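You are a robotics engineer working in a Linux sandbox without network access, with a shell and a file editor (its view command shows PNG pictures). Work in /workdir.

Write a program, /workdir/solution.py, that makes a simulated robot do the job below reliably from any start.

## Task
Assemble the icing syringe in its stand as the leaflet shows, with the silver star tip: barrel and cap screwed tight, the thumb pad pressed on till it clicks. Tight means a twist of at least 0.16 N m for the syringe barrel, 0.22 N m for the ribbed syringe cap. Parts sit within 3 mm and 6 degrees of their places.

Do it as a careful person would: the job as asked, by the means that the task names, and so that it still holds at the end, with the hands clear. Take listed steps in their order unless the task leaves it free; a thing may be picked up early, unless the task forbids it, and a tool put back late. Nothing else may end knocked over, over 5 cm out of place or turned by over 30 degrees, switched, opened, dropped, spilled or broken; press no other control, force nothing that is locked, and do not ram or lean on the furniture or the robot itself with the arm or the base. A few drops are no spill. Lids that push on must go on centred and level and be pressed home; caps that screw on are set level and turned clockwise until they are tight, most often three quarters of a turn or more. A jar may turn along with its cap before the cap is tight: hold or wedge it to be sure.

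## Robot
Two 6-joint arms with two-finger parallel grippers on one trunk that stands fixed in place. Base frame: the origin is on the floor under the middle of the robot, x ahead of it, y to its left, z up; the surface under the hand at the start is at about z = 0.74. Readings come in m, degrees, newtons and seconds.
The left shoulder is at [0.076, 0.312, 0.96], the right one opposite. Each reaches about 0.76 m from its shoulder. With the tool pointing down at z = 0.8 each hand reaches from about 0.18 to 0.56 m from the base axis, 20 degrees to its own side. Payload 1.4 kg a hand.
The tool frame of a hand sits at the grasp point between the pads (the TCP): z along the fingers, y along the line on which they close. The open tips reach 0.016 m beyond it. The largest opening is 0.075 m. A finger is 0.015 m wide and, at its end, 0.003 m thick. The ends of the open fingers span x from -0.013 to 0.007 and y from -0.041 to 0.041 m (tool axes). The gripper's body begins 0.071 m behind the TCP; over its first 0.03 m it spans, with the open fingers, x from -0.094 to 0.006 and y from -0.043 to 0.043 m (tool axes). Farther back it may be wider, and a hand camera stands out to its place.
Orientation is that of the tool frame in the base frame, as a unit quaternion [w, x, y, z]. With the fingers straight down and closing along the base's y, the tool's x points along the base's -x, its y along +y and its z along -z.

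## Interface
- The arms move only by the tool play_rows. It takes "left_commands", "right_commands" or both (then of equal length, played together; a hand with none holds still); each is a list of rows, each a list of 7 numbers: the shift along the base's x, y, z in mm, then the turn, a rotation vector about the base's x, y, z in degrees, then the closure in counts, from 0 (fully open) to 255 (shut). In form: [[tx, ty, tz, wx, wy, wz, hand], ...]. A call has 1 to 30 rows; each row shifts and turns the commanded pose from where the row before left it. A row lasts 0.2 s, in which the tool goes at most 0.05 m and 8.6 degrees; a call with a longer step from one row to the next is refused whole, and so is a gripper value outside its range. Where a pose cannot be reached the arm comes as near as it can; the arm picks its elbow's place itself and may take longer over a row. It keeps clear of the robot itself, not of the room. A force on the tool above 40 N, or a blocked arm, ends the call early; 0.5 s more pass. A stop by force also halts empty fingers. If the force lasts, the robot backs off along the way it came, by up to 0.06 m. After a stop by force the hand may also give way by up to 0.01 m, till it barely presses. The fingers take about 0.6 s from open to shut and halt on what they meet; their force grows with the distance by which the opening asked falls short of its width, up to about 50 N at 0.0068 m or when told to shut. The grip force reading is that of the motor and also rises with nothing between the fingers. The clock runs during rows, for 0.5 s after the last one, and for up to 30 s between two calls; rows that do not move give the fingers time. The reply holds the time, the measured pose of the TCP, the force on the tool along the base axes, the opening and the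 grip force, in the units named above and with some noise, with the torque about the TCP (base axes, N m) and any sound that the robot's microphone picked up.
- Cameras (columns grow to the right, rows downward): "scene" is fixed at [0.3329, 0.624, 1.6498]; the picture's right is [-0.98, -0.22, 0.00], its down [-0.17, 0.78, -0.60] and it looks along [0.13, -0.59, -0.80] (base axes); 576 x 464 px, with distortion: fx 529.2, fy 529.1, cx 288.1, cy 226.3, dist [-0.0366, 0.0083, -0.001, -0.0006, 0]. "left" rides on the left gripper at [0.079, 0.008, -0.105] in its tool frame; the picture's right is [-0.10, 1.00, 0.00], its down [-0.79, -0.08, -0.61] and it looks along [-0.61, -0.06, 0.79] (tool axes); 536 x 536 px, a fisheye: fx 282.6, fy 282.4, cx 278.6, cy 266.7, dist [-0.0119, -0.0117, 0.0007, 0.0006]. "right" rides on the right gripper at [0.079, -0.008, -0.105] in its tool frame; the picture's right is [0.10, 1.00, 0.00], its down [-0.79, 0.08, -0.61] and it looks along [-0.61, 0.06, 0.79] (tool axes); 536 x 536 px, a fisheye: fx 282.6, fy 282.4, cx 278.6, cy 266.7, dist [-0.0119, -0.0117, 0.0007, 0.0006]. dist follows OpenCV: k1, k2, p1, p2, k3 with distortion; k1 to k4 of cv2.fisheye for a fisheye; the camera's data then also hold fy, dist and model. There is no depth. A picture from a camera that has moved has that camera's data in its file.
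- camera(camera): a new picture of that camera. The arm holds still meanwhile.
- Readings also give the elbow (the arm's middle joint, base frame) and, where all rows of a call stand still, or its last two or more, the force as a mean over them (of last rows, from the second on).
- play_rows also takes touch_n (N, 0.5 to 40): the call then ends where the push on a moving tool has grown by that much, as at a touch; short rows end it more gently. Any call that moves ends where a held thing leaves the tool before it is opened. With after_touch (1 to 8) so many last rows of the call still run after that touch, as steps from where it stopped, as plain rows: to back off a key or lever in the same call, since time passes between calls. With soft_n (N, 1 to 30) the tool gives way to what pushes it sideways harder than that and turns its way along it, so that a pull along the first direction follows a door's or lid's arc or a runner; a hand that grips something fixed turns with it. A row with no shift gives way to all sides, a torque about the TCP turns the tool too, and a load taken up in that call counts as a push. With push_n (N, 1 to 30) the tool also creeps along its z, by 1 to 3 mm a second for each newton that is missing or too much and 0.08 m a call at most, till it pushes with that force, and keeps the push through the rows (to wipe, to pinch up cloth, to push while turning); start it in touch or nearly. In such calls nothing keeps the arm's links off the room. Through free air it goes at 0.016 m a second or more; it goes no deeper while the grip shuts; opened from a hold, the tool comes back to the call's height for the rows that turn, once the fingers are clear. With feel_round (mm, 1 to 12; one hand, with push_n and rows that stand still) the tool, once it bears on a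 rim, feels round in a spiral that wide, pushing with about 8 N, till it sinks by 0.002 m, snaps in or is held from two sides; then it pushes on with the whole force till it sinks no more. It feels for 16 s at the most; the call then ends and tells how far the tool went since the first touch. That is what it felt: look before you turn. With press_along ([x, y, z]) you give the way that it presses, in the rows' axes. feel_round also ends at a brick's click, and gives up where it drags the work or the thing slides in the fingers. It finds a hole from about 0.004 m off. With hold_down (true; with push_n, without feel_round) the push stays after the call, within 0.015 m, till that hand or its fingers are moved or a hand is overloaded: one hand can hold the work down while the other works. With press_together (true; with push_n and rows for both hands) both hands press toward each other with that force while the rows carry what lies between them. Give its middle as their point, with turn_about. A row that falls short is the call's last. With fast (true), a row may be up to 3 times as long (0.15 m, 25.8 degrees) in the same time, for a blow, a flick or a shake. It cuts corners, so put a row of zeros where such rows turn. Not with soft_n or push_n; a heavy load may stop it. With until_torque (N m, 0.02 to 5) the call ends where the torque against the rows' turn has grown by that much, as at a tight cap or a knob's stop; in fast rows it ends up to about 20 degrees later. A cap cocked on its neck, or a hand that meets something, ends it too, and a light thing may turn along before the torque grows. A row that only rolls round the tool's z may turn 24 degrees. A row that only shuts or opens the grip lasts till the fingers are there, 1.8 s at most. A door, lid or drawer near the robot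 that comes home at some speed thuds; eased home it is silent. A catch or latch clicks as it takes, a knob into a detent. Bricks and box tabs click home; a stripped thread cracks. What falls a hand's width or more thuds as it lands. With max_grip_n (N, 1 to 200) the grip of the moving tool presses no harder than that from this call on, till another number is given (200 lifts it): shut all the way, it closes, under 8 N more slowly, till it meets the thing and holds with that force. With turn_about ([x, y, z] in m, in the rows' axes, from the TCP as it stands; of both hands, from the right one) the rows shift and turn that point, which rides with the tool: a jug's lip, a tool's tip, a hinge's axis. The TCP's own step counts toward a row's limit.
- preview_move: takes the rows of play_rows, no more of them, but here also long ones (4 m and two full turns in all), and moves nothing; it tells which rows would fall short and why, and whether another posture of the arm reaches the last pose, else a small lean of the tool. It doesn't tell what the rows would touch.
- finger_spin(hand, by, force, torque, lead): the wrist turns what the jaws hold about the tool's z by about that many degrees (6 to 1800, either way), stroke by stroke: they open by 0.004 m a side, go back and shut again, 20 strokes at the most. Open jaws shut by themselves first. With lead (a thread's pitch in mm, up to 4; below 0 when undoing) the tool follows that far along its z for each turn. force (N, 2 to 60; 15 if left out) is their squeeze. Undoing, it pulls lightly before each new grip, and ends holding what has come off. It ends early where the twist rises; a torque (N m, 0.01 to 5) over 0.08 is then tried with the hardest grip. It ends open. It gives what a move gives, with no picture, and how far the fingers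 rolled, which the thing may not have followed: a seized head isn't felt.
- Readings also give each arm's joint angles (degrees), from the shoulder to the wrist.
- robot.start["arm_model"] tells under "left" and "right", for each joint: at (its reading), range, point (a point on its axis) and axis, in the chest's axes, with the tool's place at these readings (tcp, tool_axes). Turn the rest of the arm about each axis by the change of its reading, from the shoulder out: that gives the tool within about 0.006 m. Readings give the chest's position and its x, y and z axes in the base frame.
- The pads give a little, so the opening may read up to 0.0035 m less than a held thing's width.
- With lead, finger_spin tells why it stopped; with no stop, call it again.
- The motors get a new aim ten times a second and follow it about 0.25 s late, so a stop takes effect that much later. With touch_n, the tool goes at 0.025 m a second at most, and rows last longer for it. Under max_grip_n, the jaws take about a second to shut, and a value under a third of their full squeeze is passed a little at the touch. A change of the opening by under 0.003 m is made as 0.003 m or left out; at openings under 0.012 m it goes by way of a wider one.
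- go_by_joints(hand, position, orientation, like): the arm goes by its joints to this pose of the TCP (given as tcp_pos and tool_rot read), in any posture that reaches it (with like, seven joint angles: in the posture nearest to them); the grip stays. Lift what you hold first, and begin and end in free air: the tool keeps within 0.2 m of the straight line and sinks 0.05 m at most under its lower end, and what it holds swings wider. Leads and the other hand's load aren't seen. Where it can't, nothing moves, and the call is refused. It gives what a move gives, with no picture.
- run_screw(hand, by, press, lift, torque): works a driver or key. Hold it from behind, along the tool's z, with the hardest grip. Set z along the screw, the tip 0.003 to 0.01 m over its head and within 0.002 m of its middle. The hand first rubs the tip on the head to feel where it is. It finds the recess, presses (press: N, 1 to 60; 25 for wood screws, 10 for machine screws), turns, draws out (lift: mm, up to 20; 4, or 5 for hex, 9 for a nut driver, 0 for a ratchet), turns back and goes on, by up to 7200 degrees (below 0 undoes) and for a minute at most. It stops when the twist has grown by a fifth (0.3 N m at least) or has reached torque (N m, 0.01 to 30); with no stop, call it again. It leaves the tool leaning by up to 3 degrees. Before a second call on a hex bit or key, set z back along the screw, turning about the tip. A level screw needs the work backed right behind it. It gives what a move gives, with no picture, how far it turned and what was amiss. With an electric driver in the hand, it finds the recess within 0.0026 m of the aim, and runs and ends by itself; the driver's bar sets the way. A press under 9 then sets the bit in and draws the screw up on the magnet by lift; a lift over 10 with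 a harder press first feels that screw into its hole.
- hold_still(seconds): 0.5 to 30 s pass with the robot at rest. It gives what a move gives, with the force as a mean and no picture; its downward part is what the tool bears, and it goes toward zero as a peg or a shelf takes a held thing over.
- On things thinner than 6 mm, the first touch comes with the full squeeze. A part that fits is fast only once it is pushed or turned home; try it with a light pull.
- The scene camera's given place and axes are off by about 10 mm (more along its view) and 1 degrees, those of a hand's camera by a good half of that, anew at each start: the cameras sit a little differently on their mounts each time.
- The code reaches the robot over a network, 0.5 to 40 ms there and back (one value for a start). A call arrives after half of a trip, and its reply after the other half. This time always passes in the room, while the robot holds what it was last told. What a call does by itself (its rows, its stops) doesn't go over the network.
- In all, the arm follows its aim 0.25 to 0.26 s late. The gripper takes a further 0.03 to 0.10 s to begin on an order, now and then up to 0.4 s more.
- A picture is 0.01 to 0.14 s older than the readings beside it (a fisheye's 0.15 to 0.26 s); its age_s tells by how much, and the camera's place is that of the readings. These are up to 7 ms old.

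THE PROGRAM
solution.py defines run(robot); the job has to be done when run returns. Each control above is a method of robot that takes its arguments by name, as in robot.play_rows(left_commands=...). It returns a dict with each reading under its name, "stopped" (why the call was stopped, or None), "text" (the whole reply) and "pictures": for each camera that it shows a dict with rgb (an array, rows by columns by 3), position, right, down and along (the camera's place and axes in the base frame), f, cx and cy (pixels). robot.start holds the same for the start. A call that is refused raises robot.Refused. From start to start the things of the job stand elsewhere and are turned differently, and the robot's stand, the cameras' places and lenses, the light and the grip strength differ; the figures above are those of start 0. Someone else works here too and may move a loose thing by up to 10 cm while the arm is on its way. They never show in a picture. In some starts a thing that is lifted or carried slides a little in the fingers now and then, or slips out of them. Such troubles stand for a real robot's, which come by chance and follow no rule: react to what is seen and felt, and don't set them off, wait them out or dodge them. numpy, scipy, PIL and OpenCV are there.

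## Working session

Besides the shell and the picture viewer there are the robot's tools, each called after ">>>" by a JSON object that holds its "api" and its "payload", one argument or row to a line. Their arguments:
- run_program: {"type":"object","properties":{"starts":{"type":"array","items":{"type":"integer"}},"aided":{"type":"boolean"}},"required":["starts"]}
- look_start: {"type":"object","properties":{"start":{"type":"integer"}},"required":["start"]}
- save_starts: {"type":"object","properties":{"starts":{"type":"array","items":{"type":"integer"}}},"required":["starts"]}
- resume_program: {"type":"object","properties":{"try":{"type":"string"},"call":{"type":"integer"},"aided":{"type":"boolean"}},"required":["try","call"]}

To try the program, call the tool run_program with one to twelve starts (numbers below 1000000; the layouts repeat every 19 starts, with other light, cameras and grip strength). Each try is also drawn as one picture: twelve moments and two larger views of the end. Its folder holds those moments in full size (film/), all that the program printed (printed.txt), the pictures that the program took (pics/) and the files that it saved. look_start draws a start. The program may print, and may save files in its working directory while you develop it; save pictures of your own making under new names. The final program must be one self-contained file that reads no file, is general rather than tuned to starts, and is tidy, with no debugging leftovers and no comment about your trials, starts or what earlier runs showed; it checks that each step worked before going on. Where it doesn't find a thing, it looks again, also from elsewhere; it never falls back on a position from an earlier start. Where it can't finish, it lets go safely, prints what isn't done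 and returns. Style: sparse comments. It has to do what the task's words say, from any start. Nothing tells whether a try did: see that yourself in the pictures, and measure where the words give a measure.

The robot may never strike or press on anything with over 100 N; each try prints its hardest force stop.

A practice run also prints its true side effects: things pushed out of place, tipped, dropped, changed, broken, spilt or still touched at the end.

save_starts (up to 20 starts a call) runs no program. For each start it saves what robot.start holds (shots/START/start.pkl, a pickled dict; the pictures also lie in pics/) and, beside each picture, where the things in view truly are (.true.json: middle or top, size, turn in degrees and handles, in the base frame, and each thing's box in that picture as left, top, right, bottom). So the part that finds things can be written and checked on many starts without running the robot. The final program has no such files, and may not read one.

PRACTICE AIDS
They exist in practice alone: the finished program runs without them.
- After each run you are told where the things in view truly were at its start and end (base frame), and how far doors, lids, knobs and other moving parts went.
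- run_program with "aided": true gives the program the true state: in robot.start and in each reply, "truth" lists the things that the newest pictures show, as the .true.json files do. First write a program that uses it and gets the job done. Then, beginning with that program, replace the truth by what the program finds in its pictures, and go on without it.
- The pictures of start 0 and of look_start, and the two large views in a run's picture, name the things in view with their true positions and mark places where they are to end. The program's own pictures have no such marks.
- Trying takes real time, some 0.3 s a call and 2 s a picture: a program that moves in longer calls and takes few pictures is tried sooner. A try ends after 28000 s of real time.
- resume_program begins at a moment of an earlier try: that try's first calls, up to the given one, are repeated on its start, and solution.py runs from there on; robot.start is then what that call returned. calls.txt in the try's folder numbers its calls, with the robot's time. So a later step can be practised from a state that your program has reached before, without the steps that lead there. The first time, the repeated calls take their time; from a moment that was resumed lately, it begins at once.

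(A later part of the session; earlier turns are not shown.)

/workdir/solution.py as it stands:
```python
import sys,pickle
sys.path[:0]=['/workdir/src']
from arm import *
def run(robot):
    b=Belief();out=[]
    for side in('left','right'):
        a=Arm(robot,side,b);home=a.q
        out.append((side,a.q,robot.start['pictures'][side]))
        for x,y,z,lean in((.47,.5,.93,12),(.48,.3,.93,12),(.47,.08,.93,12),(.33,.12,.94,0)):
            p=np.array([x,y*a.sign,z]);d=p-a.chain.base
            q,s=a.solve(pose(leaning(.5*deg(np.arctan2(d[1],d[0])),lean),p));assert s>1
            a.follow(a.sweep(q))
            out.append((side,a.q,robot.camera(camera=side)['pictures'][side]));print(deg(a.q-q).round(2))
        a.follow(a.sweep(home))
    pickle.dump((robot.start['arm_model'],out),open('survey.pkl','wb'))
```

>>> {"api": "run_program", "payload": {
  "starts": [0,1,2,3,4,5,6,7,8,9]
}}

```text
start 0: the program ran to its end; ended at 37 s after 18 calls; force stops 0; side effects: none; picture: runs/011_start0/film.png
truly, at the start (base frame, m): syringe stand middle [0.522, 0.05, 0.782], turned -90.0 degrees; six-sided syringe nose middle [0.465, 0.177, 0.765], turned 93.0 degrees; collared star tip middle [0.477, 0.259, 0.776], turned -77.0 degrees; chilled buttercream roll middle [0.458, 0.329, 0.781], turned 102.0 degrees; syringe plunger middle [0.573, -0.052, 0.792], turned 80.0 degrees; winged finger grip middle [0.579, -0.148, 0.754], turned -88.0 degrees; syringe barrel middle [0.555, 0.341, 0.772], turned 132.0 degrees; ribbed syringe cap middle [0.494, -0.171, 0.758], turned -167.0 degrees; thumb pad middle [0.632, -0.308, 0.75], turned 34.0 degrees; collared plain tip middle [0.522, 0.287, 0.781], turned -90.0 degrees
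truly, at the end (base frame, m): syringe stand middle [0.522, 0.05, 0.782], turned -90.0 degrees; six-sided syringe nose middle [0.465, 0.177, 0.765], turned 93.0 degrees; collared star tip middle [0.477, 0.259, 0.776], turned -77.0 degrees; chilled buttercream roll middle [0.458, 0.329, 0.781], turned 102.0 degrees; syringe plunger middle [0.573, -0.052, 0.792], turned 80.0 degrees; winged finger grip middle [0.579, -0.148, 0.754], turned -88.0 degrees; syringe barrel middle [0.555, 0.341, 0.772], turned 132.0 degrees; ribbed syringe cap middle [0.494, -0.171, 0.758], turned -167.0 degrees; thumb pad middle [0.632, -0.308, 0.75], turned 34.0 degrees; collared plain tip middle [0.522, 0.287, 0.781], turned -90.0 degrees
[ 0.04 -0.06 -0.14 -0.22  0.04 -0.01]
[ 0.01  0.01  0.49 -0.28  0.01 -0.1 ]
[-0.05  0.16 -0.39  0.57  0.04  0.24]
[-0.01  0.01 -0.27  0.22 -0.1   0.35]
[-0.15  0.03 -0.31  0.22  0.06  0.  ]
[ 0.27  0.3  -0.15 -0.21  0.03  0.09]
[ 0.12 -0.13 -0.12  0.41 -0.35 -0.13]
[-0.23 -0.18  0.17 -0.36 -0.11 -0.24]

start 1: the program ran to its end; ended at 37 s after 18 calls; force stops 0; side effects: none; picture: runs/011_start1/film.png
truly, at the start (base frame, m): syringe stand middle [0.507, 0.015, 0.782], turned -179.0 degrees; six-sided syringe nose middle [0.573, 0.199, 0.765], turned 12.0 degrees; collared star tip middle [0.477, 0.221, 0.776], turned 9.0 degrees; chilled buttercream roll middle [0.562, 0.369, 0.781], turned -111.0 degrees; syringe plunger middle [0.515, -0.355, 0.792], turned 176.0 degrees; winged finger grip middle [0.559, -0.204, 0.754], turned -79.0 degrees; syringe barrel middle [0.46, 0.32, 0.772], turned 109.0 degrees; ribbed syringe cap middle [0.522, -0.3, 0.758], turned -90.0 degrees; thumb pad middle [0.59, -0.324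, 0.76], turned -45.0 degrees; collared plain tip middle [0.522, 0.237, 0.781], turned -90.0 degrees
truly, at the end (base frame, m): syringe stand middle [0.507, 0.015, 0.782], turned -179.0 degrees; six-sided syringe nose middle [0.573, 0.199, 0.765], turned 12.0 degrees; collared star tip middle [0.477, 0.221, 0.776], turned 9.0 degrees; chilled buttercream roll middle [0.562, 0.369, 0.781], turned -111.0 degrees; syringe plunger middle [0.515, -0.355, 0.792], turned 176.0 degrees; winged finger grip middle [0.559, -0.204, 0.754], turned -79.0 degrees; syringe barrel middle [0.46, 0.32, 0.772], turned 109.0 degrees; ribbed syringe cap middle [0.522, -0.3, 0.758], turned -90.0 degrees; thumb pad middle [0.59, -0.324, 0.76], turned -45.0 degrees; collared plain tip middle [0.522, 0.237, 0.781], turned -90.0 degrees
[ 0.15 -0.26  0.24 -0.75 -0.06 -0.21]
[ 0.02  0.72 -0.55  0.18 -0.09  0.2 ]
[-0.41 -0.67  1.02 -0.49  0.25  0.23]
[ 0.23 -0.73  0.58 -0.29  0.11 -0.26]
[-0.03  0.14 -0.73  0.09 -0.03 -0.1 ]
[-0.1   0.55 -0.11 -0.4   0.1   0.2 ]
[ 0.25 -0.7   1.13 -0.25 -0.14 -0.13]
[-0.3   0.17 -0.85  0.27  0.    0.05]

start 2: the program ran to its end; ended at 33 s after 18 calls; force stops 0; side effects: none; picture: runs/011_start2/film.png
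truly, at the start (base frame, m): syringe stand middle [0.522, -0.05, 0.782], turned -90.0 degrees; six-sided syringe nose middle [0.557, 0.078, 0.765], turned 31.0 degrees; collared star tip middle [0.485, 0.127, 0.776], turned -13.0 degrees; chilled buttercream roll middle [0.519, 0.369, 0.771], turned -7.0 degrees; syringe plunger middle [0.382, -0.202, 0.751], turned 107.0 degrees; winged finger grip middle [0.547, -0.251, 0.754], turned -30.0 degrees; syringe barrel middle [0.457, 0.281, 0.772], turned -90.0 degrees; ribbed syringe cap middle [0.59, -0.465, 0.754], turned -15.0 degrees; thumb pad middle [0.436, -0.313, 0.75], turned 123.0 degrees; syringe parts board middle [0.522, -0.05, 0.763], turned -90.0 degrees; collared plain tip middle [0.522, 0.187, 0.781], turned -90.0 degrees; syringe leaflet middle [0.763, -0.245, 0.873], turned -92.0 degrees
truly, at the end (base frame, m): syringe stand middle [0.522, -0.05, 0.782], turned -90.0 degrees; six-sided syringe nose middle [0.557, 0.078, 0.765], turned 31.0 degrees; collared star tip middle [0.485, 0.127, 0.776], turned -13.0 degrees; chilled buttercream roll middle [0.519, 0.369, 0.771], turned -7.0 degrees; syringe plunger middle [0.382, -0.202, 0.751], turned 107.0 degrees; winged finger grip middle [0.547, -0.251, 0.754], turned -30.0 degrees; syringe barrel middle [0.457, 0.281, 0.772], turned -90.0 degrees; ribbed syringe cap middle [0.59, -0.465, 0.754], turned -15.0 degrees; thumb pad middle [0.436, -0.313, 0.75], turned 123.0 degrees; syringe parts board middle [0.522, -0.05, 0.763], turned -90.0 degrees; collared plain tip middle [0.522, 0.187, 0.781], turned -90.0 degrees; syringe leaflet middle [0.763, -0.245, 0.873], turned -92.0 degrees
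[ 0.35  0.3  -0.73  0.02 -0.06 -0.4 ]
[-0.17  0.2  -0.22  0.22 -0.09 -0.  ]
[-0.21 -1.    1.42 -0.26  0.15  0.33]
[-0.02 -0.1   0.21 -0.59  0.19  0.25]
[ 0.06  0.03 -0.23 -0.11  0.06  0.  ]
[ 0.    0.29 -0.13  0.22  0.1  -0.1 ]
[ 0.37 -0.5   0.6  -0.29 -0.03 -0.24]
[-0.22 -0.3  -0.15 -1.45 -0.01 -0.05]

start 3: the program ran to its end; ended at 34 s after 18 calls; force stops 0; side effects: none; picture: runs/011_start3/film.png
truly, at the start (base frame, m): syringe stand middle [0.546, 0.006, 0.782], turned 11.0 degrees; six-sided syringe nose middle [0.568, 0.138, 0.765], turned 51.0 degrees; collared star tip middle [0.439, 0.16, 0.766], turned 114.0 degrees; chilled buttercream roll middle [0.458, 0.353, 0.781], turned -37.0 degrees; syringe plunger middle [0.637, -0.107, 0.766], turned 111.0 degrees; winged finger grip middle [0.461, -0.224, 0.754], turned -59.0 degrees; syringe barrel middle [0.545, 0.291, 0.772], turned 47.0 degrees; ribbed syringe cap middle [0.516, -0.333, 0.758], turned 118.0 degrees; thumb pad middle [0.59, -0.323, 0.76], turned 154.0 degrees; syringe parts board middle [0.522, 0.0, 0.763], turned -90.0 degrees; collared plain tip middle [0.522, 0.237, 0.781], turned -90.0 degrees
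truly, at the end (base frame, m): syringe stand middle [0.546, 0.006, 0.782], turned 11.0 degrees; six-sided syringe nose middle [0.568, 0.138, 0.765], turned 51.0 degrees; collared star tip middle [0.439, 0.16, 0.766], turned 114.0 degrees; chilled buttercream roll middle [0.458, 0.353, 0.781], turned -37.0 degrees; syringe plunger middle [0.637, -0.107, 0.766], turned 111.0 degrees; winged finger grip middle [0.461, -0.224, 0.754], turned -59.0 degrees; syringe barrel middle [0.545, 0.291, 0.772], turned 47.0 degrees; ribbed syringe cap middle [0.516, -0.333, 0.758], turned 118.0 degrees; thumb pad middle [0.59, -0.323, 0.76], turned 154.0 degrees; syringe parts board middle [0.522, 0.0, 0.763], turned -90.0 degrees; collared plain tip middle [0.522, 0.237, 0.781], turned -90.0 degrees
[ 0.08 -0.13  0.07 -0.23 -0.05 -0.11]
[ 0.    0.23 -0.16  0.36 -0.2   0.2 ]
[-0.24  0.43 -0.79  0.5   0.04  0.03]
[-0.02 -0.08 -0.1  -0.62  0.19 -0.05]
[-0.36  0.3  -0.75 -0.11  0.25  0.31]
[ 0.14  0.5  -0.24  0.21 -0.18  0.2 ]
[ 0.3  -0.21  0.21  0.23  0.04 -0.23]
[-0.27 -0.39  0.48 -0.62  0.21  0.15]

start 4: the program ran to its end; ended at 33 s after 18 calls; force stops 0; side effects: none; picture: runs/011_start4/film.png
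truly, at the start (base frame, m): syringe stand middle [0.522, -0.1, 0.782], turned -90.0 degrees; six-sided syringe nose middle [0.465, 0.011, 0.765], turned -111.0 degrees; collared star tip middle [0.574, 0.129, 0.776], turned -22.0 degrees; chilled buttercream roll middle [0.481, 0.187, 0.781], turned -4.0 degrees; syringe plunger middle [0.553, -0.195, 0.792], turned 52.0 degrees; winged finger grip middle [0.522, -0.303, 0.754], turned -30.0 degrees; syringe barrel middle [0.687, 0.352, 0.762], turned -157.0 degrees; ribbed syringe cap middle [0.586, -0.471, 0.758], turned -93.0 degrees; thumb pad middle [0.435, -0.429, 0.75], turned 12.0 degrees; syringe parts board middle [0.522, -0.1, 0.763], turned -90.0 degrees; collared plain tip middle [0.522, 0.137, 0.781], turned -90.0 degrees
truly, at the end (base frame, m): syringe stand middle [0.522, -0.1, 0.782], turned -90.0 degrees; six-sided syringe nose middle [0.465, 0.011, 0.765], turned -111.0 degrees; collared star tip middle [0.574, 0.129, 0.776], turned -22.0 degrees; chilled buttercream roll middle [0.481, 0.187, 0.781], turned -4.0 degrees; syringe plunger middle [0.553, -0.195, 0.792], turned 52.0 degrees; winged finger grip middle [0.522, -0.303, 0.754], turned -30.0 degrees; syringe barrel middle [0.687, 0.352, 0.762], turned -157.0 degrees; ribbed syringe cap middle [0.586, -0.471, 0.758], turned -93.0 degrees; thumb pad middle [0.435, -0.429, 0.75], turned 12.0 degrees; syringe parts board middle [0.522, -0.1, 0.763], turned -90.0 degrees; collared plain tip middle [0.522, 0.137, 0.781], turned -90.0 degrees
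[ 0.12  0.12 -0.42 -0.08  0.03  0.1 ]
[-0.1   0.39 -0.07 -0.13 -0.2  -0.2 ]
[-0.14 -0.33  0.44  0.18 -0.06  0.03]
[ 0.19 -0.4   0.22 -1.38 -0.1   0.25]
[ 0.19 -0.19 -0.06 -0.22 -0.12 -0.1 ]
[ 0.08  0.14  0.26 -0.03 -0.11  0.  ]
[ 0.04 -0.44  0.59 -0.17 -0.14 -0.13]
[-0.2  -0.28 -0.27 -0.39  0.1   0.05]

start 5: the program ran to its end; ended at 31 s after 18 calls; force stops 0; side effects: none; picture: runs/011_start5/film.png
truly, at the start (base frame, m): syringe stand middle [0.587, -0.005, 0.782], turned 83.0 degrees; six-sided syringe nose middle [0.522, 0.115, 0.765], turned -90.0 degrees; collared star tip middle [0.476, 0.062, 0.776], turned -38.0 degrees; chilled buttercream roll middle [0.589, 0.328, 0.781], turned 180.0 degrees; syringe plunger middle [0.552, -0.108, 0.792], turned -43.0 degrees; winged finger grip middle [0.459, -0.202, 0.754], turned 128.0 degrees; syringe barrel middle [0.503, 0.381, 0.772], turned -112.0 degrees; ribbed syringe cap middle [0.581, -0.349, 0.758], turned 88.0 degrees; thumb pad middle [0.522, -0.372, 0.76], turned -90.0 degrees; collared plain tip middle [0.522, 0.237, 0.781], turned -90.0 degrees; syringe parts board middle [0.522, 0.0, 0.763], turned -90.0 degrees
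truly, at the end (base frame, m): syringe stand middle [0.587, -0.005, 0.782], turned 83.0 degrees; six-sided syringe nose middle [0.522, 0.115, 0.765], turned -90.0 degrees; collared star tip middle [0.476, 0.062, 0.776], turned -38.0 degrees; chilled buttercream roll middle [0.589, 0.328, 0.781], turned 180.0 degrees; syringe plunger middle [0.552, -0.108, 0.792], turned -43.0 degrees; winged finger grip middle [0.459, -0.202, 0.754], turned 128.0 degrees; syringe barrel middle [0.503, 0.381, 0.772], turned -112.0 degrees; ribbed syringe cap middle [0.581, -0.349, 0.758], turned 88.0 degrees; thumb pad middle [0.522, -0.372, 0.76], turned -90.0 degrees; collared plain tip middle [0.522, 0.237, 0.781], turned -90.0 degrees; syringe parts board middle [0.522, 0.0, 0.763], turned -90.0 degrees
[ 0.19 -0.46  0.26 -0.42 -0.08  0.1 ]
[ 0.03  0.24 -0.01  0.01 -0.23 -0.39]
[-0.36 -0.69  1.16 -0.63  0.24  0.23]
[ 0.27  0.19 -0.49  0.82  0.09 -0.05]
[-0.25  0.51 -1.42  0.62  0.06  0.3 ]
[-0.14  0.64 -0.02 -0.91  0.09  0.3 ]
[ 0.17  0.22 -1.    0.8   0.07 -0.14]
[-0.27 -0.7   0.4  -0.4   0.02  0.05]

start 6: the program ran to its end; ended at 37 s after 18 calls; force stops 0; side effects: none; picture: runs/011_start6/film.png
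truly, at the start (base frame, m): syringe stand middle [0.524, -0.106, 0.782], turned 89.0 degrees; six-sided syringe nose middle [0.484, 0.183, 0.76], turned -179.0 degrees; collared star tip middle [0.511, 0.097, 0.776], turned 53.0 degrees; chilled buttercream roll middle [0.55, 0.274, 0.781], turned -130.0 degrees; syringe plunger middle [0.638, -0.204, 0.792], turned -35.0 degrees; winged finger grip middle [0.496, -0.291, 0.753], turned -79.0 degrees; syringe barrel middle [0.629, 0.321, 0.769], turned 142.0 degrees; ribbed syringe cap middle [0.572, -0.4, 0.758], turned -90.0 degrees; thumb pad middle [0.608, -0.541, 0.75], turned -35.0 degrees
truly, at the end (base frame, m): syringe stand middle [0.524, -0.106, 0.782], turned 89.0 degrees; six-sided syringe nose middle [0.484, 0.183, 0.76], turned -179.0 degrees; collared star tip middle [0.511, 0.097, 0.776], turned 53.0 degrees; chilled buttercream roll middle [0.55, 0.274, 0.781], turned -130.0 degrees; syringe plunger middle [0.638, -0.204, 0.792], turned -35.0 degrees; winged finger grip middle [0.496, -0.291, 0.753], turned -79.0 degrees; syringe barrel middle [0.629, 0.321, 0.769], turned 142.0 degrees; ribbed syringe cap middle [0.572, -0.4, 0.758], turned -90.0 degrees; thumb pad middle [0.608, -0.541, 0.75], turned -35.0 degrees
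[ 0.1  -0.04 -0.41 -0.19  0.12 -0.  ]
[-0.12  0.18  0.47 -0.38  0.09  0.2 ]
[-0.09 -0.08 -0.18  0.32  0.06  0.03]
[ 0.3   0.01 -0.29 -0.   -0.1   0.25]
[-0.13 -0.1  -0.38 -0.24  0.07 -0.2 ]
[ 0.36  0.34  0.37 -0.31 -0.22  0.  ]
[ 0.24 -0.31  0.43  0.15 -0.04 -0.03]
[-0.06 -0.2  -0.21 -0.12 -0.18 -0.25]

start 7: the program ran to its end; ended at 35 s after 18 calls; force stops 0; side effects: none; picture: runs/011_start7/film.png
truly, at the start (base frame, m): syringe stand middle [0.558, 0.001, 0.78], turned -100.0 degrees; six-sided syringe nose middle [0.383, 0.22, 0.76], turned -3.0 degrees; collared star tip middle [0.395, 0.327, 0.766], turned 176.0 degrees; chilled buttercream roll middle [0.589, 0.387, 0.756], turned 90.0 degrees; syringe plunger middle [0.6, -0.282, 0.773], turned -157.0 degrees; winged finger grip middle [0.491, -0.194, 0.754], turned -31.0 degrees; syringe barrel middle [0.467, 0.417, 0.769], turned 130.0 degrees; ribbed syringe cap middle [0.472, -0.3, 0.758], turned -90.0 degrees; thumb pad middle [0.478, -0.411, 0.751], turned 11.0 degrees; collared plain tip middle [0.472, 0.237, 0.781], turned -90.0 degrees; syringe parts board middle [0.472, 0.0, 0.763], turned -90.0 degrees
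truly, at the end (base frame, m): syringe stand middle [0.558, 0.001, 0.78], turned -100.0 degrees; six-sided syringe nose middle [0.383, 0.22, 0.76], turned -3.0 degrees; collared star tip middle [0.395, 0.327, 0.766], turned 176.0 degrees; chilled buttercream roll middle [0.589, 0.387, 0.756], turned 90.0 degrees; syringe plunger middle [0.6, -0.282, 0.773], turned -157.0 degrees; winged finger grip middle [0.491, -0.194, 0.754], turned -31.0 degrees; syringe barrel middle [0.467, 0.417, 0.769], turned 130.0 degrees; ribbed syringe cap middle [0.472, -0.3, 0.758], turned -90.0 degrees; thumb pad middle [0.478, -0.411, 0.751], turned 11.0 degrees; collared plain tip middle [0.472, 0.237, 0.781], turned -90.0 degrees; syringe parts board middle [0.472, 0.0, 0.763], turned -90.0 degrees
[ 0.19  0.33 -0.62 -0.19  0.12 -0.2 ]
[-0.21  0.04  0.28 -0.11 -0.11  0.3 ]
[-0.32 -0.92  1.51 -0.47  0.15  0.23]
[-0.2   0.05  0.01 -0.75  0.1   0.14]
[-0.12 -0.18 -0.23 -0.39 -0.13 -0.1 ]
[ 0.31  0.51 -0.1   0.03  0.   -0.3 ]
[-0.06 -0.23  0.21  0.24 -0.24  0.07]
[-0.23 -0.12 -0.17 -0.16 -0.22 -0.24]

start 8: the program ran to its end; ended at 35 s after 18 calls; force stops 0; side effects: none; picture: runs/011_start8/film.png
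truly, at the start (base frame, m): syringe stand middle [0.522, 0.0, 0.782], turned -90.0 degrees; six-sided syringe nose middle [0.577, 0.14, 0.765], turned -59.0 degrees; collared star tip middle [0.47, 0.109, 0.776], turned 100.0 degrees; chilled buttercream roll middle [0.549, 0.349, 0.781], turned 118.0 degrees; syringe plunger middle [0.564, -0.11, 0.792], turned -69.0 degrees; winged finger grip middle [0.473, -0.185, 0.754], turned -12.0 degrees; syringe barrel middle [0.47, 0.297, 0.772], turned -34.0 degrees; ribbed syringe cap middle [0.59, -0.375, 0.758], turned -113.0 degrees; thumb pad middle [0.477, -0.115, 0.76], turned -25.0 degrees; syringe parts board middle [0.522, 0.0, 0.763], turned -90.0 degrees; collared plain tip middle [0.522, 0.237, 0.781], turned -90.0 degrees
truly, at the end (base frame, m): syringe stand middle [0.522, 0.0, 0.782], turned -90.0 degrees; six-sided syringe nose middle [0.577, 0.14, 0.765], turned -59.0 degrees; collared star tip middle [0.47, 0.109, 0.776], turned 100.0 degrees; chilled buttercream roll middle [0.549, 0.349, 0.781], turned 118.0 degrees; syringe plunger middle [0.564, -0.11, 0.792], turned -69.0 degrees; winged finger grip middle [0.473, -0.185, 0.754], turned -12.0 degrees; syringe barrel middle [0.47, 0.297, 0.772], turned -34.0 degrees; ribbed syringe cap middle [0.59, -0.375, 0.758], turned -113.0 degrees; thumb pad middle [0.477, -0.115, 0.76], turned -25.0 degrees; syringe parts board middle [0.522, 0.0, 0.763], turned -90.0 degrees; collared plain tip middle [0.522, 0.237, 0.781], turned -90.0 degrees
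[ 0.06  0.11 -0.4  -0.35  0.04 -0.  ]
[-0.31  0.08  0.47 -0.58 -0.    0.  ]
[-0.36 -0.03 -0.29  0.44  0.13  0.14]
[ 0.29 -0.44  0.1  -0.07 -0.1   0.05]
[-0.07  0.42 -1.24 -0.01 -0.05  0.21]
[-0.03  0.64 -0.12 -0.4   0.19  0.2 ]
[ 0.06  0.16 -0.76  0.62 -0.04 -0.14]
[ 0.04 -0.39  0.03 -0.18  0.07 -0.44]

start 9: the program ran to its end; ended at 37 s after 18 calls; force stops 0; side effects: none; picture: runs/011_start9/film.png
truly, at the start (base frame, m): syringe stand middle [0.533, 0.055, 0.782], turned -15.0 degrees; six-sided syringe nose middle [0.386, 0.197, 0.761], turned 3.0 degrees; collared star tip middle [0.421, 0.306, 0.776], turned -140.0 degrees; chilled buttercream roll middle [0.552, 0.464, 0.771], turned 88.0 degrees; syringe plunger middle [0.472, -0.065, 0.792], turned -90.0 degrees; winged finger grip middle [0.415, -0.206, 0.754], turned -63.0 degrees; syringe barrel middle [0.553, 0.392, 0.77], turned -1.0 degrees; ribbed syringe cap middle [0.551, -0.293, 0.756], turned -79.0 degrees; thumb pad middle [0.411, -0.099, 0.76], turned -68.0 degrees; collared plain tip middle [0.472, 0.287, 0.781], turned -90.0 degrees
truly, at the end (base frame, m): syringe stand middle [0.533, 0.055, 0.782], turned -15.0 degrees; six-sided syringe nose middle [0.386, 0.197, 0.761], turned 3.0 degrees; collared star tip middle [0.421, 0.306, 0.776], turned -140.0 degrees; chilled buttercream roll middle [0.552, 0.464, 0.771], turned 88.0 degrees; syringe plunger middle [0.472, -0.065, 0.792], turned -90.0 degrees; winged finger grip middle [0.415, -0.206, 0.754], turned -63.0 degrees; syringe barrel middle [0.553, 0.392, 0.77], turned -1.0 degrees; ribbed syringe cap middle [0.551, -0.293, 0.756], turned -79.0 degrees; thumb pad middle [0.411, -0.099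, 0.76], turned -68.0 degrees; collared plain tip middle [0.472, 0.287, 0.781], turned -90.0 degrees
[ 0.01 -0.29  0.17 -0.19 -0.27  0.1 ]
[-0.17  0.03  0.17 -0.01  0.21  0.2 ]
[-0.16 -0.13  0.28 -0.4  -0.06 -0.06]
[ 0.19 -0.25  0.19 -1.47  0.19 -0.05]
[ 0.08 -0.32  0.07 -0.23 -0.13  0.1 ]
[-0.02  0.47 -0.32  0.18  0.19  0.1 ]
[ 0.26  0.26 -0.48  0.16 -0.03 -0.33]
[-0.07 -0.34  0.19 -0.36 -0.09 -0.15]
```

```bash
cd /workdir; sed -i 's/;print(deg(a.q-q).round(2))//' solution.py
```

```text
(no output)
```

>>> {"api": "run_program", "payload": {
  "starts": [10,11,12,13,14,15,16,17,18]
}}

```text
start 10: the program ran to its end; ended at 37 s after 18 calls; force stops 0; side effects: none; picture: runs/012_start10/film.png
truly, at the start (base frame, m): syringe stand middle [0.515, 0.023, 0.782], turned -157.0 degrees; six-sided syringe nose middle [0.48, 0.19, 0.76], turned 115.0 degrees; collared star tip middle [0.61, 0.205, 0.776], turned -13.0 degrees; chilled buttercream roll middle [0.553, 0.345, 0.781], turned 116.0 degrees; syringe plunger middle [0.536, -0.095, 0.792], turned 20.0 degrees; winged finger grip middle [0.572, -0.253, 0.754], turned -30.0 degrees; syringe barrel middle [0.612, 0.463, 0.762], turned -73.0 degrees; ribbed syringe cap middle [0.488, -0.391, 0.755], turned -35.0 degrees; thumb pad middle [0.63, -0.465, 0.753], turned 159.0 degrees; collared plain tip middle [0.572, 0.187, 0.781], turned -90.0 degrees
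truly, at the end (base frame, m): syringe stand middle [0.515, 0.023, 0.782], turned -157.0 degrees; six-sided syringe nose middle [0.48, 0.19, 0.76], turned 115.0 degrees; collared star tip middle [0.61, 0.205, 0.776], turned -13.0 degrees; chilled buttercream roll middle [0.553, 0.345, 0.781], turned 116.0 degrees; syringe plunger middle [0.536, -0.095, 0.792], turned 20.0 degrees; winged finger grip middle [0.572, -0.253, 0.754], turned -30.0 degrees; syringe barrel middle [0.612, 0.463, 0.762], turned -73.0 degrees; ribbed syringe cap middle [0.488, -0.391, 0.755], turned -35.0 degrees; thumb pad middle [0.63, -0.465, 0.753], turned 159.0 degrees

start 11: the program ran to its end; ended at 37 s after 18 calls; force stops 0; side effects: none; picture: runs/012_start11/film.png
truly, at the start (base frame, m): syringe stand middle [0.568, -0.007, 0.782], turned -178.0 degrees; six-sided syringe nose middle [0.485, 0.115, 0.765], turned 32.0 degrees; collared star tip middle [0.489, 0.185, 0.776], turned 22.0 degrees; chilled buttercream roll middle [0.543, 0.422, 0.771], turned 102.0 degrees; syringe plunger middle [0.582, -0.178, 0.792], turned 106.0 degrees; winged finger grip middle [0.437, -0.218, 0.751], turned -105.0 degrees; syringe barrel middle [0.581, 0.353, 0.772], turned -144.0 degrees; ribbed syringe cap middle [0.558, -0.315, 0.758], turned -45.0 degrees; thumb pad middle [0.52, -0.198, 0.76], turned -115.0 degrees; collared plain tip middle [0.522, 0.237, 0.781], turned -90.0 degrees
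truly, at the end (base frame, m): syringe stand middle [0.568, -0.007, 0.782], turned -178.0 degrees; six-sided syringe nose middle [0.485, 0.115, 0.765], turned 32.0 degrees; collared star tip middle [0.489, 0.185, 0.776], turned 22.0 degrees; chilled buttercream roll middle [0.543, 0.422, 0.771], turned 102.0 degrees; syringe plunger middle [0.582, -0.178, 0.792], turned 106.0 degrees; winged finger grip middle [0.437, -0.218, 0.751], turned -105.0 degrees; syringe barrel middle [0.581, 0.353, 0.772], turned -144.0 degrees; ribbed syringe cap middle [0.558, -0.315, 0.758], turned -45.0 degrees; thumb pad middle [0.52, -0.198, 0.76], turned -115.0 degrees; collared plain tip middle [0.522, 0.237, 0.781], turned -90.0 degrees

start 12: the program ran to its end; ended at 37 s after 18 calls; force stops 0; side effects: none; picture: runs/012_start12/film.png
truly, at the start (base frame, m): syringe stand middle [0.504, -0.154, 0.782], turned 101.0 degrees; six-sided syringe nose middle [0.557, -0.043, 0.765], turned -77.0 degrees; collared star tip middle [0.619, 0.094, 0.749], turned 89.0 degrees; chilled buttercream roll middle [0.543, 0.235, 0.781], turned 118.0 degrees; syringe plunger middle [0.637, -0.417, 0.751], turned 97.0 degrees; winged finger grip middle [0.522, -0.303, 0.754], turned -30.0 degrees; syringe barrel middle [0.469, 0.21, 0.772], turned -97.0 degrees; ribbed syringe cap middle [0.522, -0.4, 0.758], turned -90.0 degrees; thumb pad middle [0.435, -0.405, 0.75], turned 54.0 degrees; collared plain tip middle [0.522, 0.137, 0.781], turned -90.0 degrees
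truly, at the end (base frame, m): syringe stand middle [0.504, -0.154, 0.782], turned 101.0 degrees; six-sided syringe nose middle [0.557, -0.043, 0.765], turned -77.0 degrees; collared star tip middle [0.619, 0.094, 0.749], turned 89.0 degrees; chilled buttercream roll middle [0.543, 0.235, 0.781], turned 118.0 degrees; syringe plunger middle [0.637, -0.417, 0.751], turned 97.0 degrees; winged finger grip middle [0.522, -0.303, 0.754], turned -30.0 degrees; syringe barrel middle [0.469, 0.21, 0.772], turned -97.0 degrees; ribbed syringe cap middle [0.522, -0.4, 0.758], turned -90.0 degrees; thumb pad middle [0.435, -0.405, 0.75], turned 54.0 degrees; collared plain tip middle [0.522, 0.137, 0.781], turned -90.0 degrees

start 13: the program ran to its end; ended at 33 s after 18 calls; force stops 0; side effects: none; picture: runs/012_start13/film.png
truly, at the start (base frame, m): syringe stand middle [0.502, 0.077, 0.782], turned 85.0 degrees; six-sided syringe nose middle [0.591, 0.27, 0.765], turned -168.0 degrees; collared star tip middle [0.619, 0.197, 0.749], turned -128.0 degrees; chilled buttercream roll middle [0.466, 0.479, 0.781], turned -60.0 degrees; syringe plunger middle [0.379, 0.275, 0.751], turned 79.0 degrees; winged finger grip middle [0.45, -0.058, 0.754], turned -86.0 degrees; syringe barrel middle [0.55, 0.456, 0.772], turned 139.0 degrees; ribbed syringe cap middle [0.534, -0.236, 0.758], turned -22.0 degrees; thumb pad middle [0.545, -0.314, 0.751], turned -28.0 degrees; collared plain tip middle [0.522, 0.337, 0.781], turned -90.0 degrees; syringe parts board middle [0.522, 0.1, 0.763], turned -90.0 degrees
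truly, at the end (base frame, m): syringe stand middle [0.502, 0.077, 0.782], turned 85.0 degrees; six-sided syringe nose middle [0.591, 0.27, 0.765], turned -168.0 degrees; collared star tip middle [0.619, 0.197, 0.749], turned -128.0 degrees; chilled buttercream roll middle [0.466, 0.479, 0.781], turned -60.0 degrees; syringe plunger middle [0.379, 0.275, 0.751], turned 79.0 degrees; winged finger grip middle [0.45, -0.058, 0.754], turned -86.0 degrees; syringe barrel middle [0.55, 0.456, 0.772], turned 139.0 degrees; ribbed syringe cap middle [0.534, -0.236, 0.758], turned -22.0 degrees; thumb pad middle [0.545, -0.314, 0.751], turned -28.0 degrees; collared plain tip middle [0.522, 0.337, 0.781], turned -90.0 degrees; syringe parts board middle [0.522, 0.1, 0.763], turned -90.0 degrees

start 14: the program ran to its end; ended at 31 s after 18 calls; force stops 0; side effects: none; picture: runs/012_start14/film.png
truly, at the start (base frame, m): syringe stand middle [0.533, 0.01, 0.782], turned -1.0 degrees; six-sided syringe nose middle [0.438, 0.228, 0.761], turned 60.0 degrees; collared star tip middle [0.482, 0.143, 0.776], turned -132.0 degrees; chilled buttercream roll middle [0.63, 0.347, 0.756], turned 91.0 degrees; syringe plunger middle [0.499, -0.12, 0.792], turned 22.0 degrees; winged finger grip middle [0.522, -0.203, 0.754], turned -30.0 degrees; syringe barrel middle [0.487, 0.379, 0.772], turned -46.0 degrees; ribbed syringe cap middle [0.514, -0.322, 0.758], turned 139.0 degrees; thumb pad middle [0.563, -0.396, 0.76], turned 170.0 degrees; collared plain tip middle [0.522, 0.237, 0.781], turned -90.0 degrees; syringe parts board middle [0.522, 0.0, 0.763], turned -90.0 degrees
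truly, at the end (base frame, m): syringe stand middle [0.533, 0.01, 0.782], turned -1.0 degrees; six-sided syringe nose middle [0.438, 0.228, 0.761], turned 60.0 degrees; collared star tip middle [0.482, 0.143, 0.776], turned -132.0 degrees; chilled buttercream roll middle [0.63, 0.347, 0.756], turned 91.0 degrees; syringe plunger middle [0.499, -0.12, 0.792], turned 22.0 degrees; winged finger grip middle [0.522, -0.203, 0.754], turned -30.0 degrees; syringe barrel middle [0.487, 0.379, 0.772], turned -46.0 degrees; ribbed syringe cap middle [0.514, -0.322, 0.758], turned 139.0 degrees; thumb pad middle [0.563, -0.396, 0.76], turned 170.0 degrees; collared plain tip middle [0.522, 0.237, 0.781], turned -90.0 degrees; syringe parts board middle [0.522, 0.0, 0.763], turned -90.0 degrees

start 15: the program ran to its end; ended at 37 s after 18 calls; force stops 0; side effects: none; picture: runs/012_start15/film.png
truly, at the start (base frame, m): syringe stand middle [0.522, 0.05, 0.782], turned -90.0 degrees; six-sided syringe nose middle [0.442, 0.283, 0.762], turned 87.0 degrees; collared star tip middle [0.406, 0.335, 0.749], turned 82.0 degrees; chilled buttercream roll middle [0.507, 0.498, 0.756], turned 179.0 degrees; syringe plunger middle [0.582, -0.053, 0.792], turned -46.0 degrees; winged finger grip middle [0.463, -0.224, 0.754], turned -30.0 degrees; syringe barrel middle [0.588, 0.361, 0.772], turned -133.0 degrees; ribbed syringe cap middle [0.581, -0.257, 0.758], turned -142.0 degrees; thumb pad middle [0.584, -0.362, 0.751], turned 75.0 degrees; collared plain tip middle [0.522, 0.287, 0.781], turned -90.0 degrees
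truly, at the end (base frame, m): syringe stand middle [0.522, 0.05, 0.782], turned -90.0 degrees; six-sided syringe nose middle [0.442, 0.283, 0.762], turned 87.0 degrees; collared star tip middle [0.406, 0.335, 0.749], turned 82.0 degrees; chilled buttercream roll middle [0.507, 0.498, 0.756], turned 179.0 degrees; syringe plunger middle [0.582, -0.053, 0.792], turned -46.0 degrees; winged finger grip middle [0.463, -0.224, 0.754], turned -30.0 degrees; syringe barrel middle [0.588, 0.361, 0.772], turned -133.0 degrees; ribbed syringe cap middle [0.581, -0.257, 0.758], turned -142.0 degrees; thumb pad middle [0.584, -0.362, 0.751], turned 75.0 degrees; collared plain tip middle [0.522, 0.287, 0.781], turned -90.0 degrees

start 16: the program ran to its end; ended at 33 s after 18 calls; force stops 0; side effects: none; picture: runs/012_start16/film.png
truly, at the start (base frame, m): syringe stand middle [0.608, -0.046, 0.78], turned -80.0 degrees; six-sided syringe nose middle [0.462, 0.115, 0.765], turned -138.0 degrees; collared star tip middle [0.599, 0.048, 0.766], turned -5.0 degrees; chilled buttercream roll middle [0.46, 0.241, 0.781], turned -129.0 degrees; syringe plunger middle [0.58, 0.144, 0.792], turned -56.0 degrees; winged finger grip middle [0.479, -0.241, 0.754], turned -144.0 degrees; syringe barrel middle [0.581, 0.325, 0.772], turned 5.0 degrees; ribbed syringe cap middle [0.556, -0.353, 0.758], turned -17.0 degrees; thumb pad middle [0.44, -0.339, 0.751], turned -118.0 degrees; collared plain tip middle [0.522, 0.187, 0.781], turned -90.0 degrees; syringe parts board middle [0.522, -0.05, 0.763], turned -90.0 degrees
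truly, at the end (base frame, m): syringe stand middle [0.608, -0.046, 0.78], turned -80.0 degrees; six-sided syringe nose middle [0.462, 0.115, 0.765], turned -138.0 degrees; collared star tip middle [0.599, 0.048, 0.766], turned -5.0 degrees; chilled buttercream roll middle [0.46, 0.241, 0.781], turned -129.0 degrees; syringe plunger middle [0.58, 0.144, 0.792], turned -56.0 degrees; winged finger grip middle [0.479, -0.241, 0.754], turned -144.0 degrees; syringe barrel middle [0.581, 0.325, 0.772], turned 5.0 degrees; ribbed syringe cap middle [0.556, -0.353, 0.758], turned -17.0 degrees; thumb pad middle [0.44, -0.339, 0.751], turned -118.0 degrees; collared plain tip middle [0.522, 0.187, 0.781], turned -90.0 degrees; syringe parts board middle [0.522, -0.05, 0.763], turned -90.0 degrees

start 17: the program ran to its end; ended at 32 s after 18 calls; force stops 0; side effects: none; picture: runs/012_start17/film.png
truly, at the start (base frame, m): syringe stand middle [0.559, 0.056, 0.78], turned -47.0 degrees; six-sided syringe nose middle [0.408, 0.12, 0.765], turned -11.0 degrees; collared star tip middle [0.392, 0.271, 0.766], turned -6.0 degrees; chilled buttercream roll middle [0.588, 0.312, 0.756], turned -90.0 degrees; syringe plunger middle [0.502, -0.193, 0.792], turned -31.0 degrees; winged finger grip middle [0.403, -0.227, 0.754], turned 103.0 degrees; syringe barrel middle [0.461, 0.378, 0.768], turned 129.0 degrees; ribbed syringe cap middle [0.539, -0.26, 0.758], turned 160.0 degrees; thumb pad middle [0.499, -0.42, 0.76], turned 73.0 degrees; collared plain tip middle [0.472, 0.187, 0.781], turned -90.0 degrees; syringe parts board middle [0.472, -0.05, 0.763], turned -90.0 degrees
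truly, at the end (base frame, m): syringe stand middle [0.559, 0.056, 0.78], turned -47.0 degrees; six-sided syringe nose middle [0.408, 0.12, 0.765], turned -11.0 degrees; collared star tip middle [0.392, 0.271, 0.766], turned -6.0 degrees; chilled buttercream roll middle [0.588, 0.312, 0.756], turned -90.0 degrees; syringe plunger middle [0.502, -0.193, 0.792], turned -31.0 degrees; winged finger grip middle [0.403, -0.227, 0.754], turned 103.0 degrees; syringe barrel middle [0.461, 0.378, 0.768], turned 129.0 degrees; ribbed syringe cap middle [0.539, -0.26, 0.758], turned 160.0 degrees; thumb pad middle [0.499, -0.42, 0.76], turned 73.0 degrees; collared plain tip middle [0.472, 0.187, 0.781], turned -90.0 degrees; syringe parts board middle [0.472, -0.05, 0.763], turned -90.0 degrees

start 18: the program ran to its end; ended at 31 s after 18 calls; force stops 0; side effects: none; picture: runs/012_start18/film.png
truly, at the start (base frame, m): syringe stand middle [0.522, -0.1, 0.782], turned -90.0 degrees; six-sided syringe nose middle [0.587, 0.155, 0.765], turned -6.0 degrees; collared star tip middle [0.44, 0.271, 0.766], turned 25.0 degrees; chilled buttercream roll middle [0.542, 0.275, 0.781], turned 146.0 degrees; syringe plunger middle [0.554, -0.208, 0.792], turned -110.0 degrees; winged finger grip middle [0.487, -0.259, 0.754], turned -81.0 degrees; syringe barrel middle [0.507, 0.199, 0.772], turned -169.0 degrees; ribbed syringe cap middle [0.486, -0.373, 0.758], turned -112.0 degrees; thumb pad middle [0.59, -0.478, 0.76], turned -127.0 degrees; collared plain tip middle [0.522, 0.137, 0.781], turned -90.0 degrees; syringe parts board middle [0.522, -0.1, 0.763], turned -90.0 degrees
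truly, at the end (base frame, m): syringe stand middle [0.522, -0.1, 0.782], turned -90.0 degrees; six-sided syringe nose middle [0.587, 0.155, 0.765], turned -6.0 degrees; collared star tip middle [0.44, 0.271, 0.766], turned 25.0 degrees; chilled buttercream roll middle [0.542, 0.275, 0.781], turned 146.0 degrees; syringe plunger middle [0.554, -0.208, 0.792], turned -110.0 degrees; winged finger grip middle [0.487, -0.259, 0.754], turned -81.0 degrees; syringe barrel middle [0.507, 0.199, 0.772], turned -169.0 degrees; ribbed syringe cap middle [0.486, -0.373, 0.758], turned -112.0 degrees; thumb pad middle [0.59, -0.478, 0.76], turned -127.0 degrees; collared plain tip middle [0.522, 0.137, 0.781], turned -90.0 degrees; syringe parts board middle [0.522, -0.1, 0.763], turned -90.0 degrees
```

```bash
cd /workdir; ls; wc -l src/*.py; cat solution.py
```

```text
__pycache__
board.pkl
bundle.pkl
dims.json
dv.py
ex.py
kin.py
models.py
mont.py
pics
runs
shots
solution.py
src
start0
t1.py
t2.py
t3.py
t4.py
t5.py
t6.py
t7.py
t_board.py
t_bundle.py
t_dims.py
t_finger.py
t_show.py
truth.py
v
  151 src/arm.py
  141 src/belief.py
   61 src/chain.py
   88 src/geo.py
   82 src/hand.py
   26 src/lens.py
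   49 src/parts.py
  120 src/shape.py
   73 src/view.py
  791 total
import sys,pickle
sys.path[:0]=['/workdir/src']
from arm import *
def run(robot):
    b=Belief();out=[]
    for side in('left','right'):
        a=Arm(robot,side,b);home=a.q
        out.append((side,a.q,robot.start['pictures'][side]))
        for x,y,z,lean in((.47,.5,.93,12),(.48,.3,.93,12),(.47,.08,.93,12),(.33,.12,.94,0)):
            p=np.array([x,y*a.sign,z]);d=p-a.chain.base
            q,s=a.solve(pose(leaning(.5*deg(np.arctan2(d[1],d[0])),lean),p));assert s>1
            a.follow(a.sweep(q))
            out.append((side,a.q,robot.camera(camera=side)['pictures'][side]))
        a.follow(a.sweep(home))
    pickle.dump((robot.start['arm_model'],out),open('survey.pkl','wb'))
```

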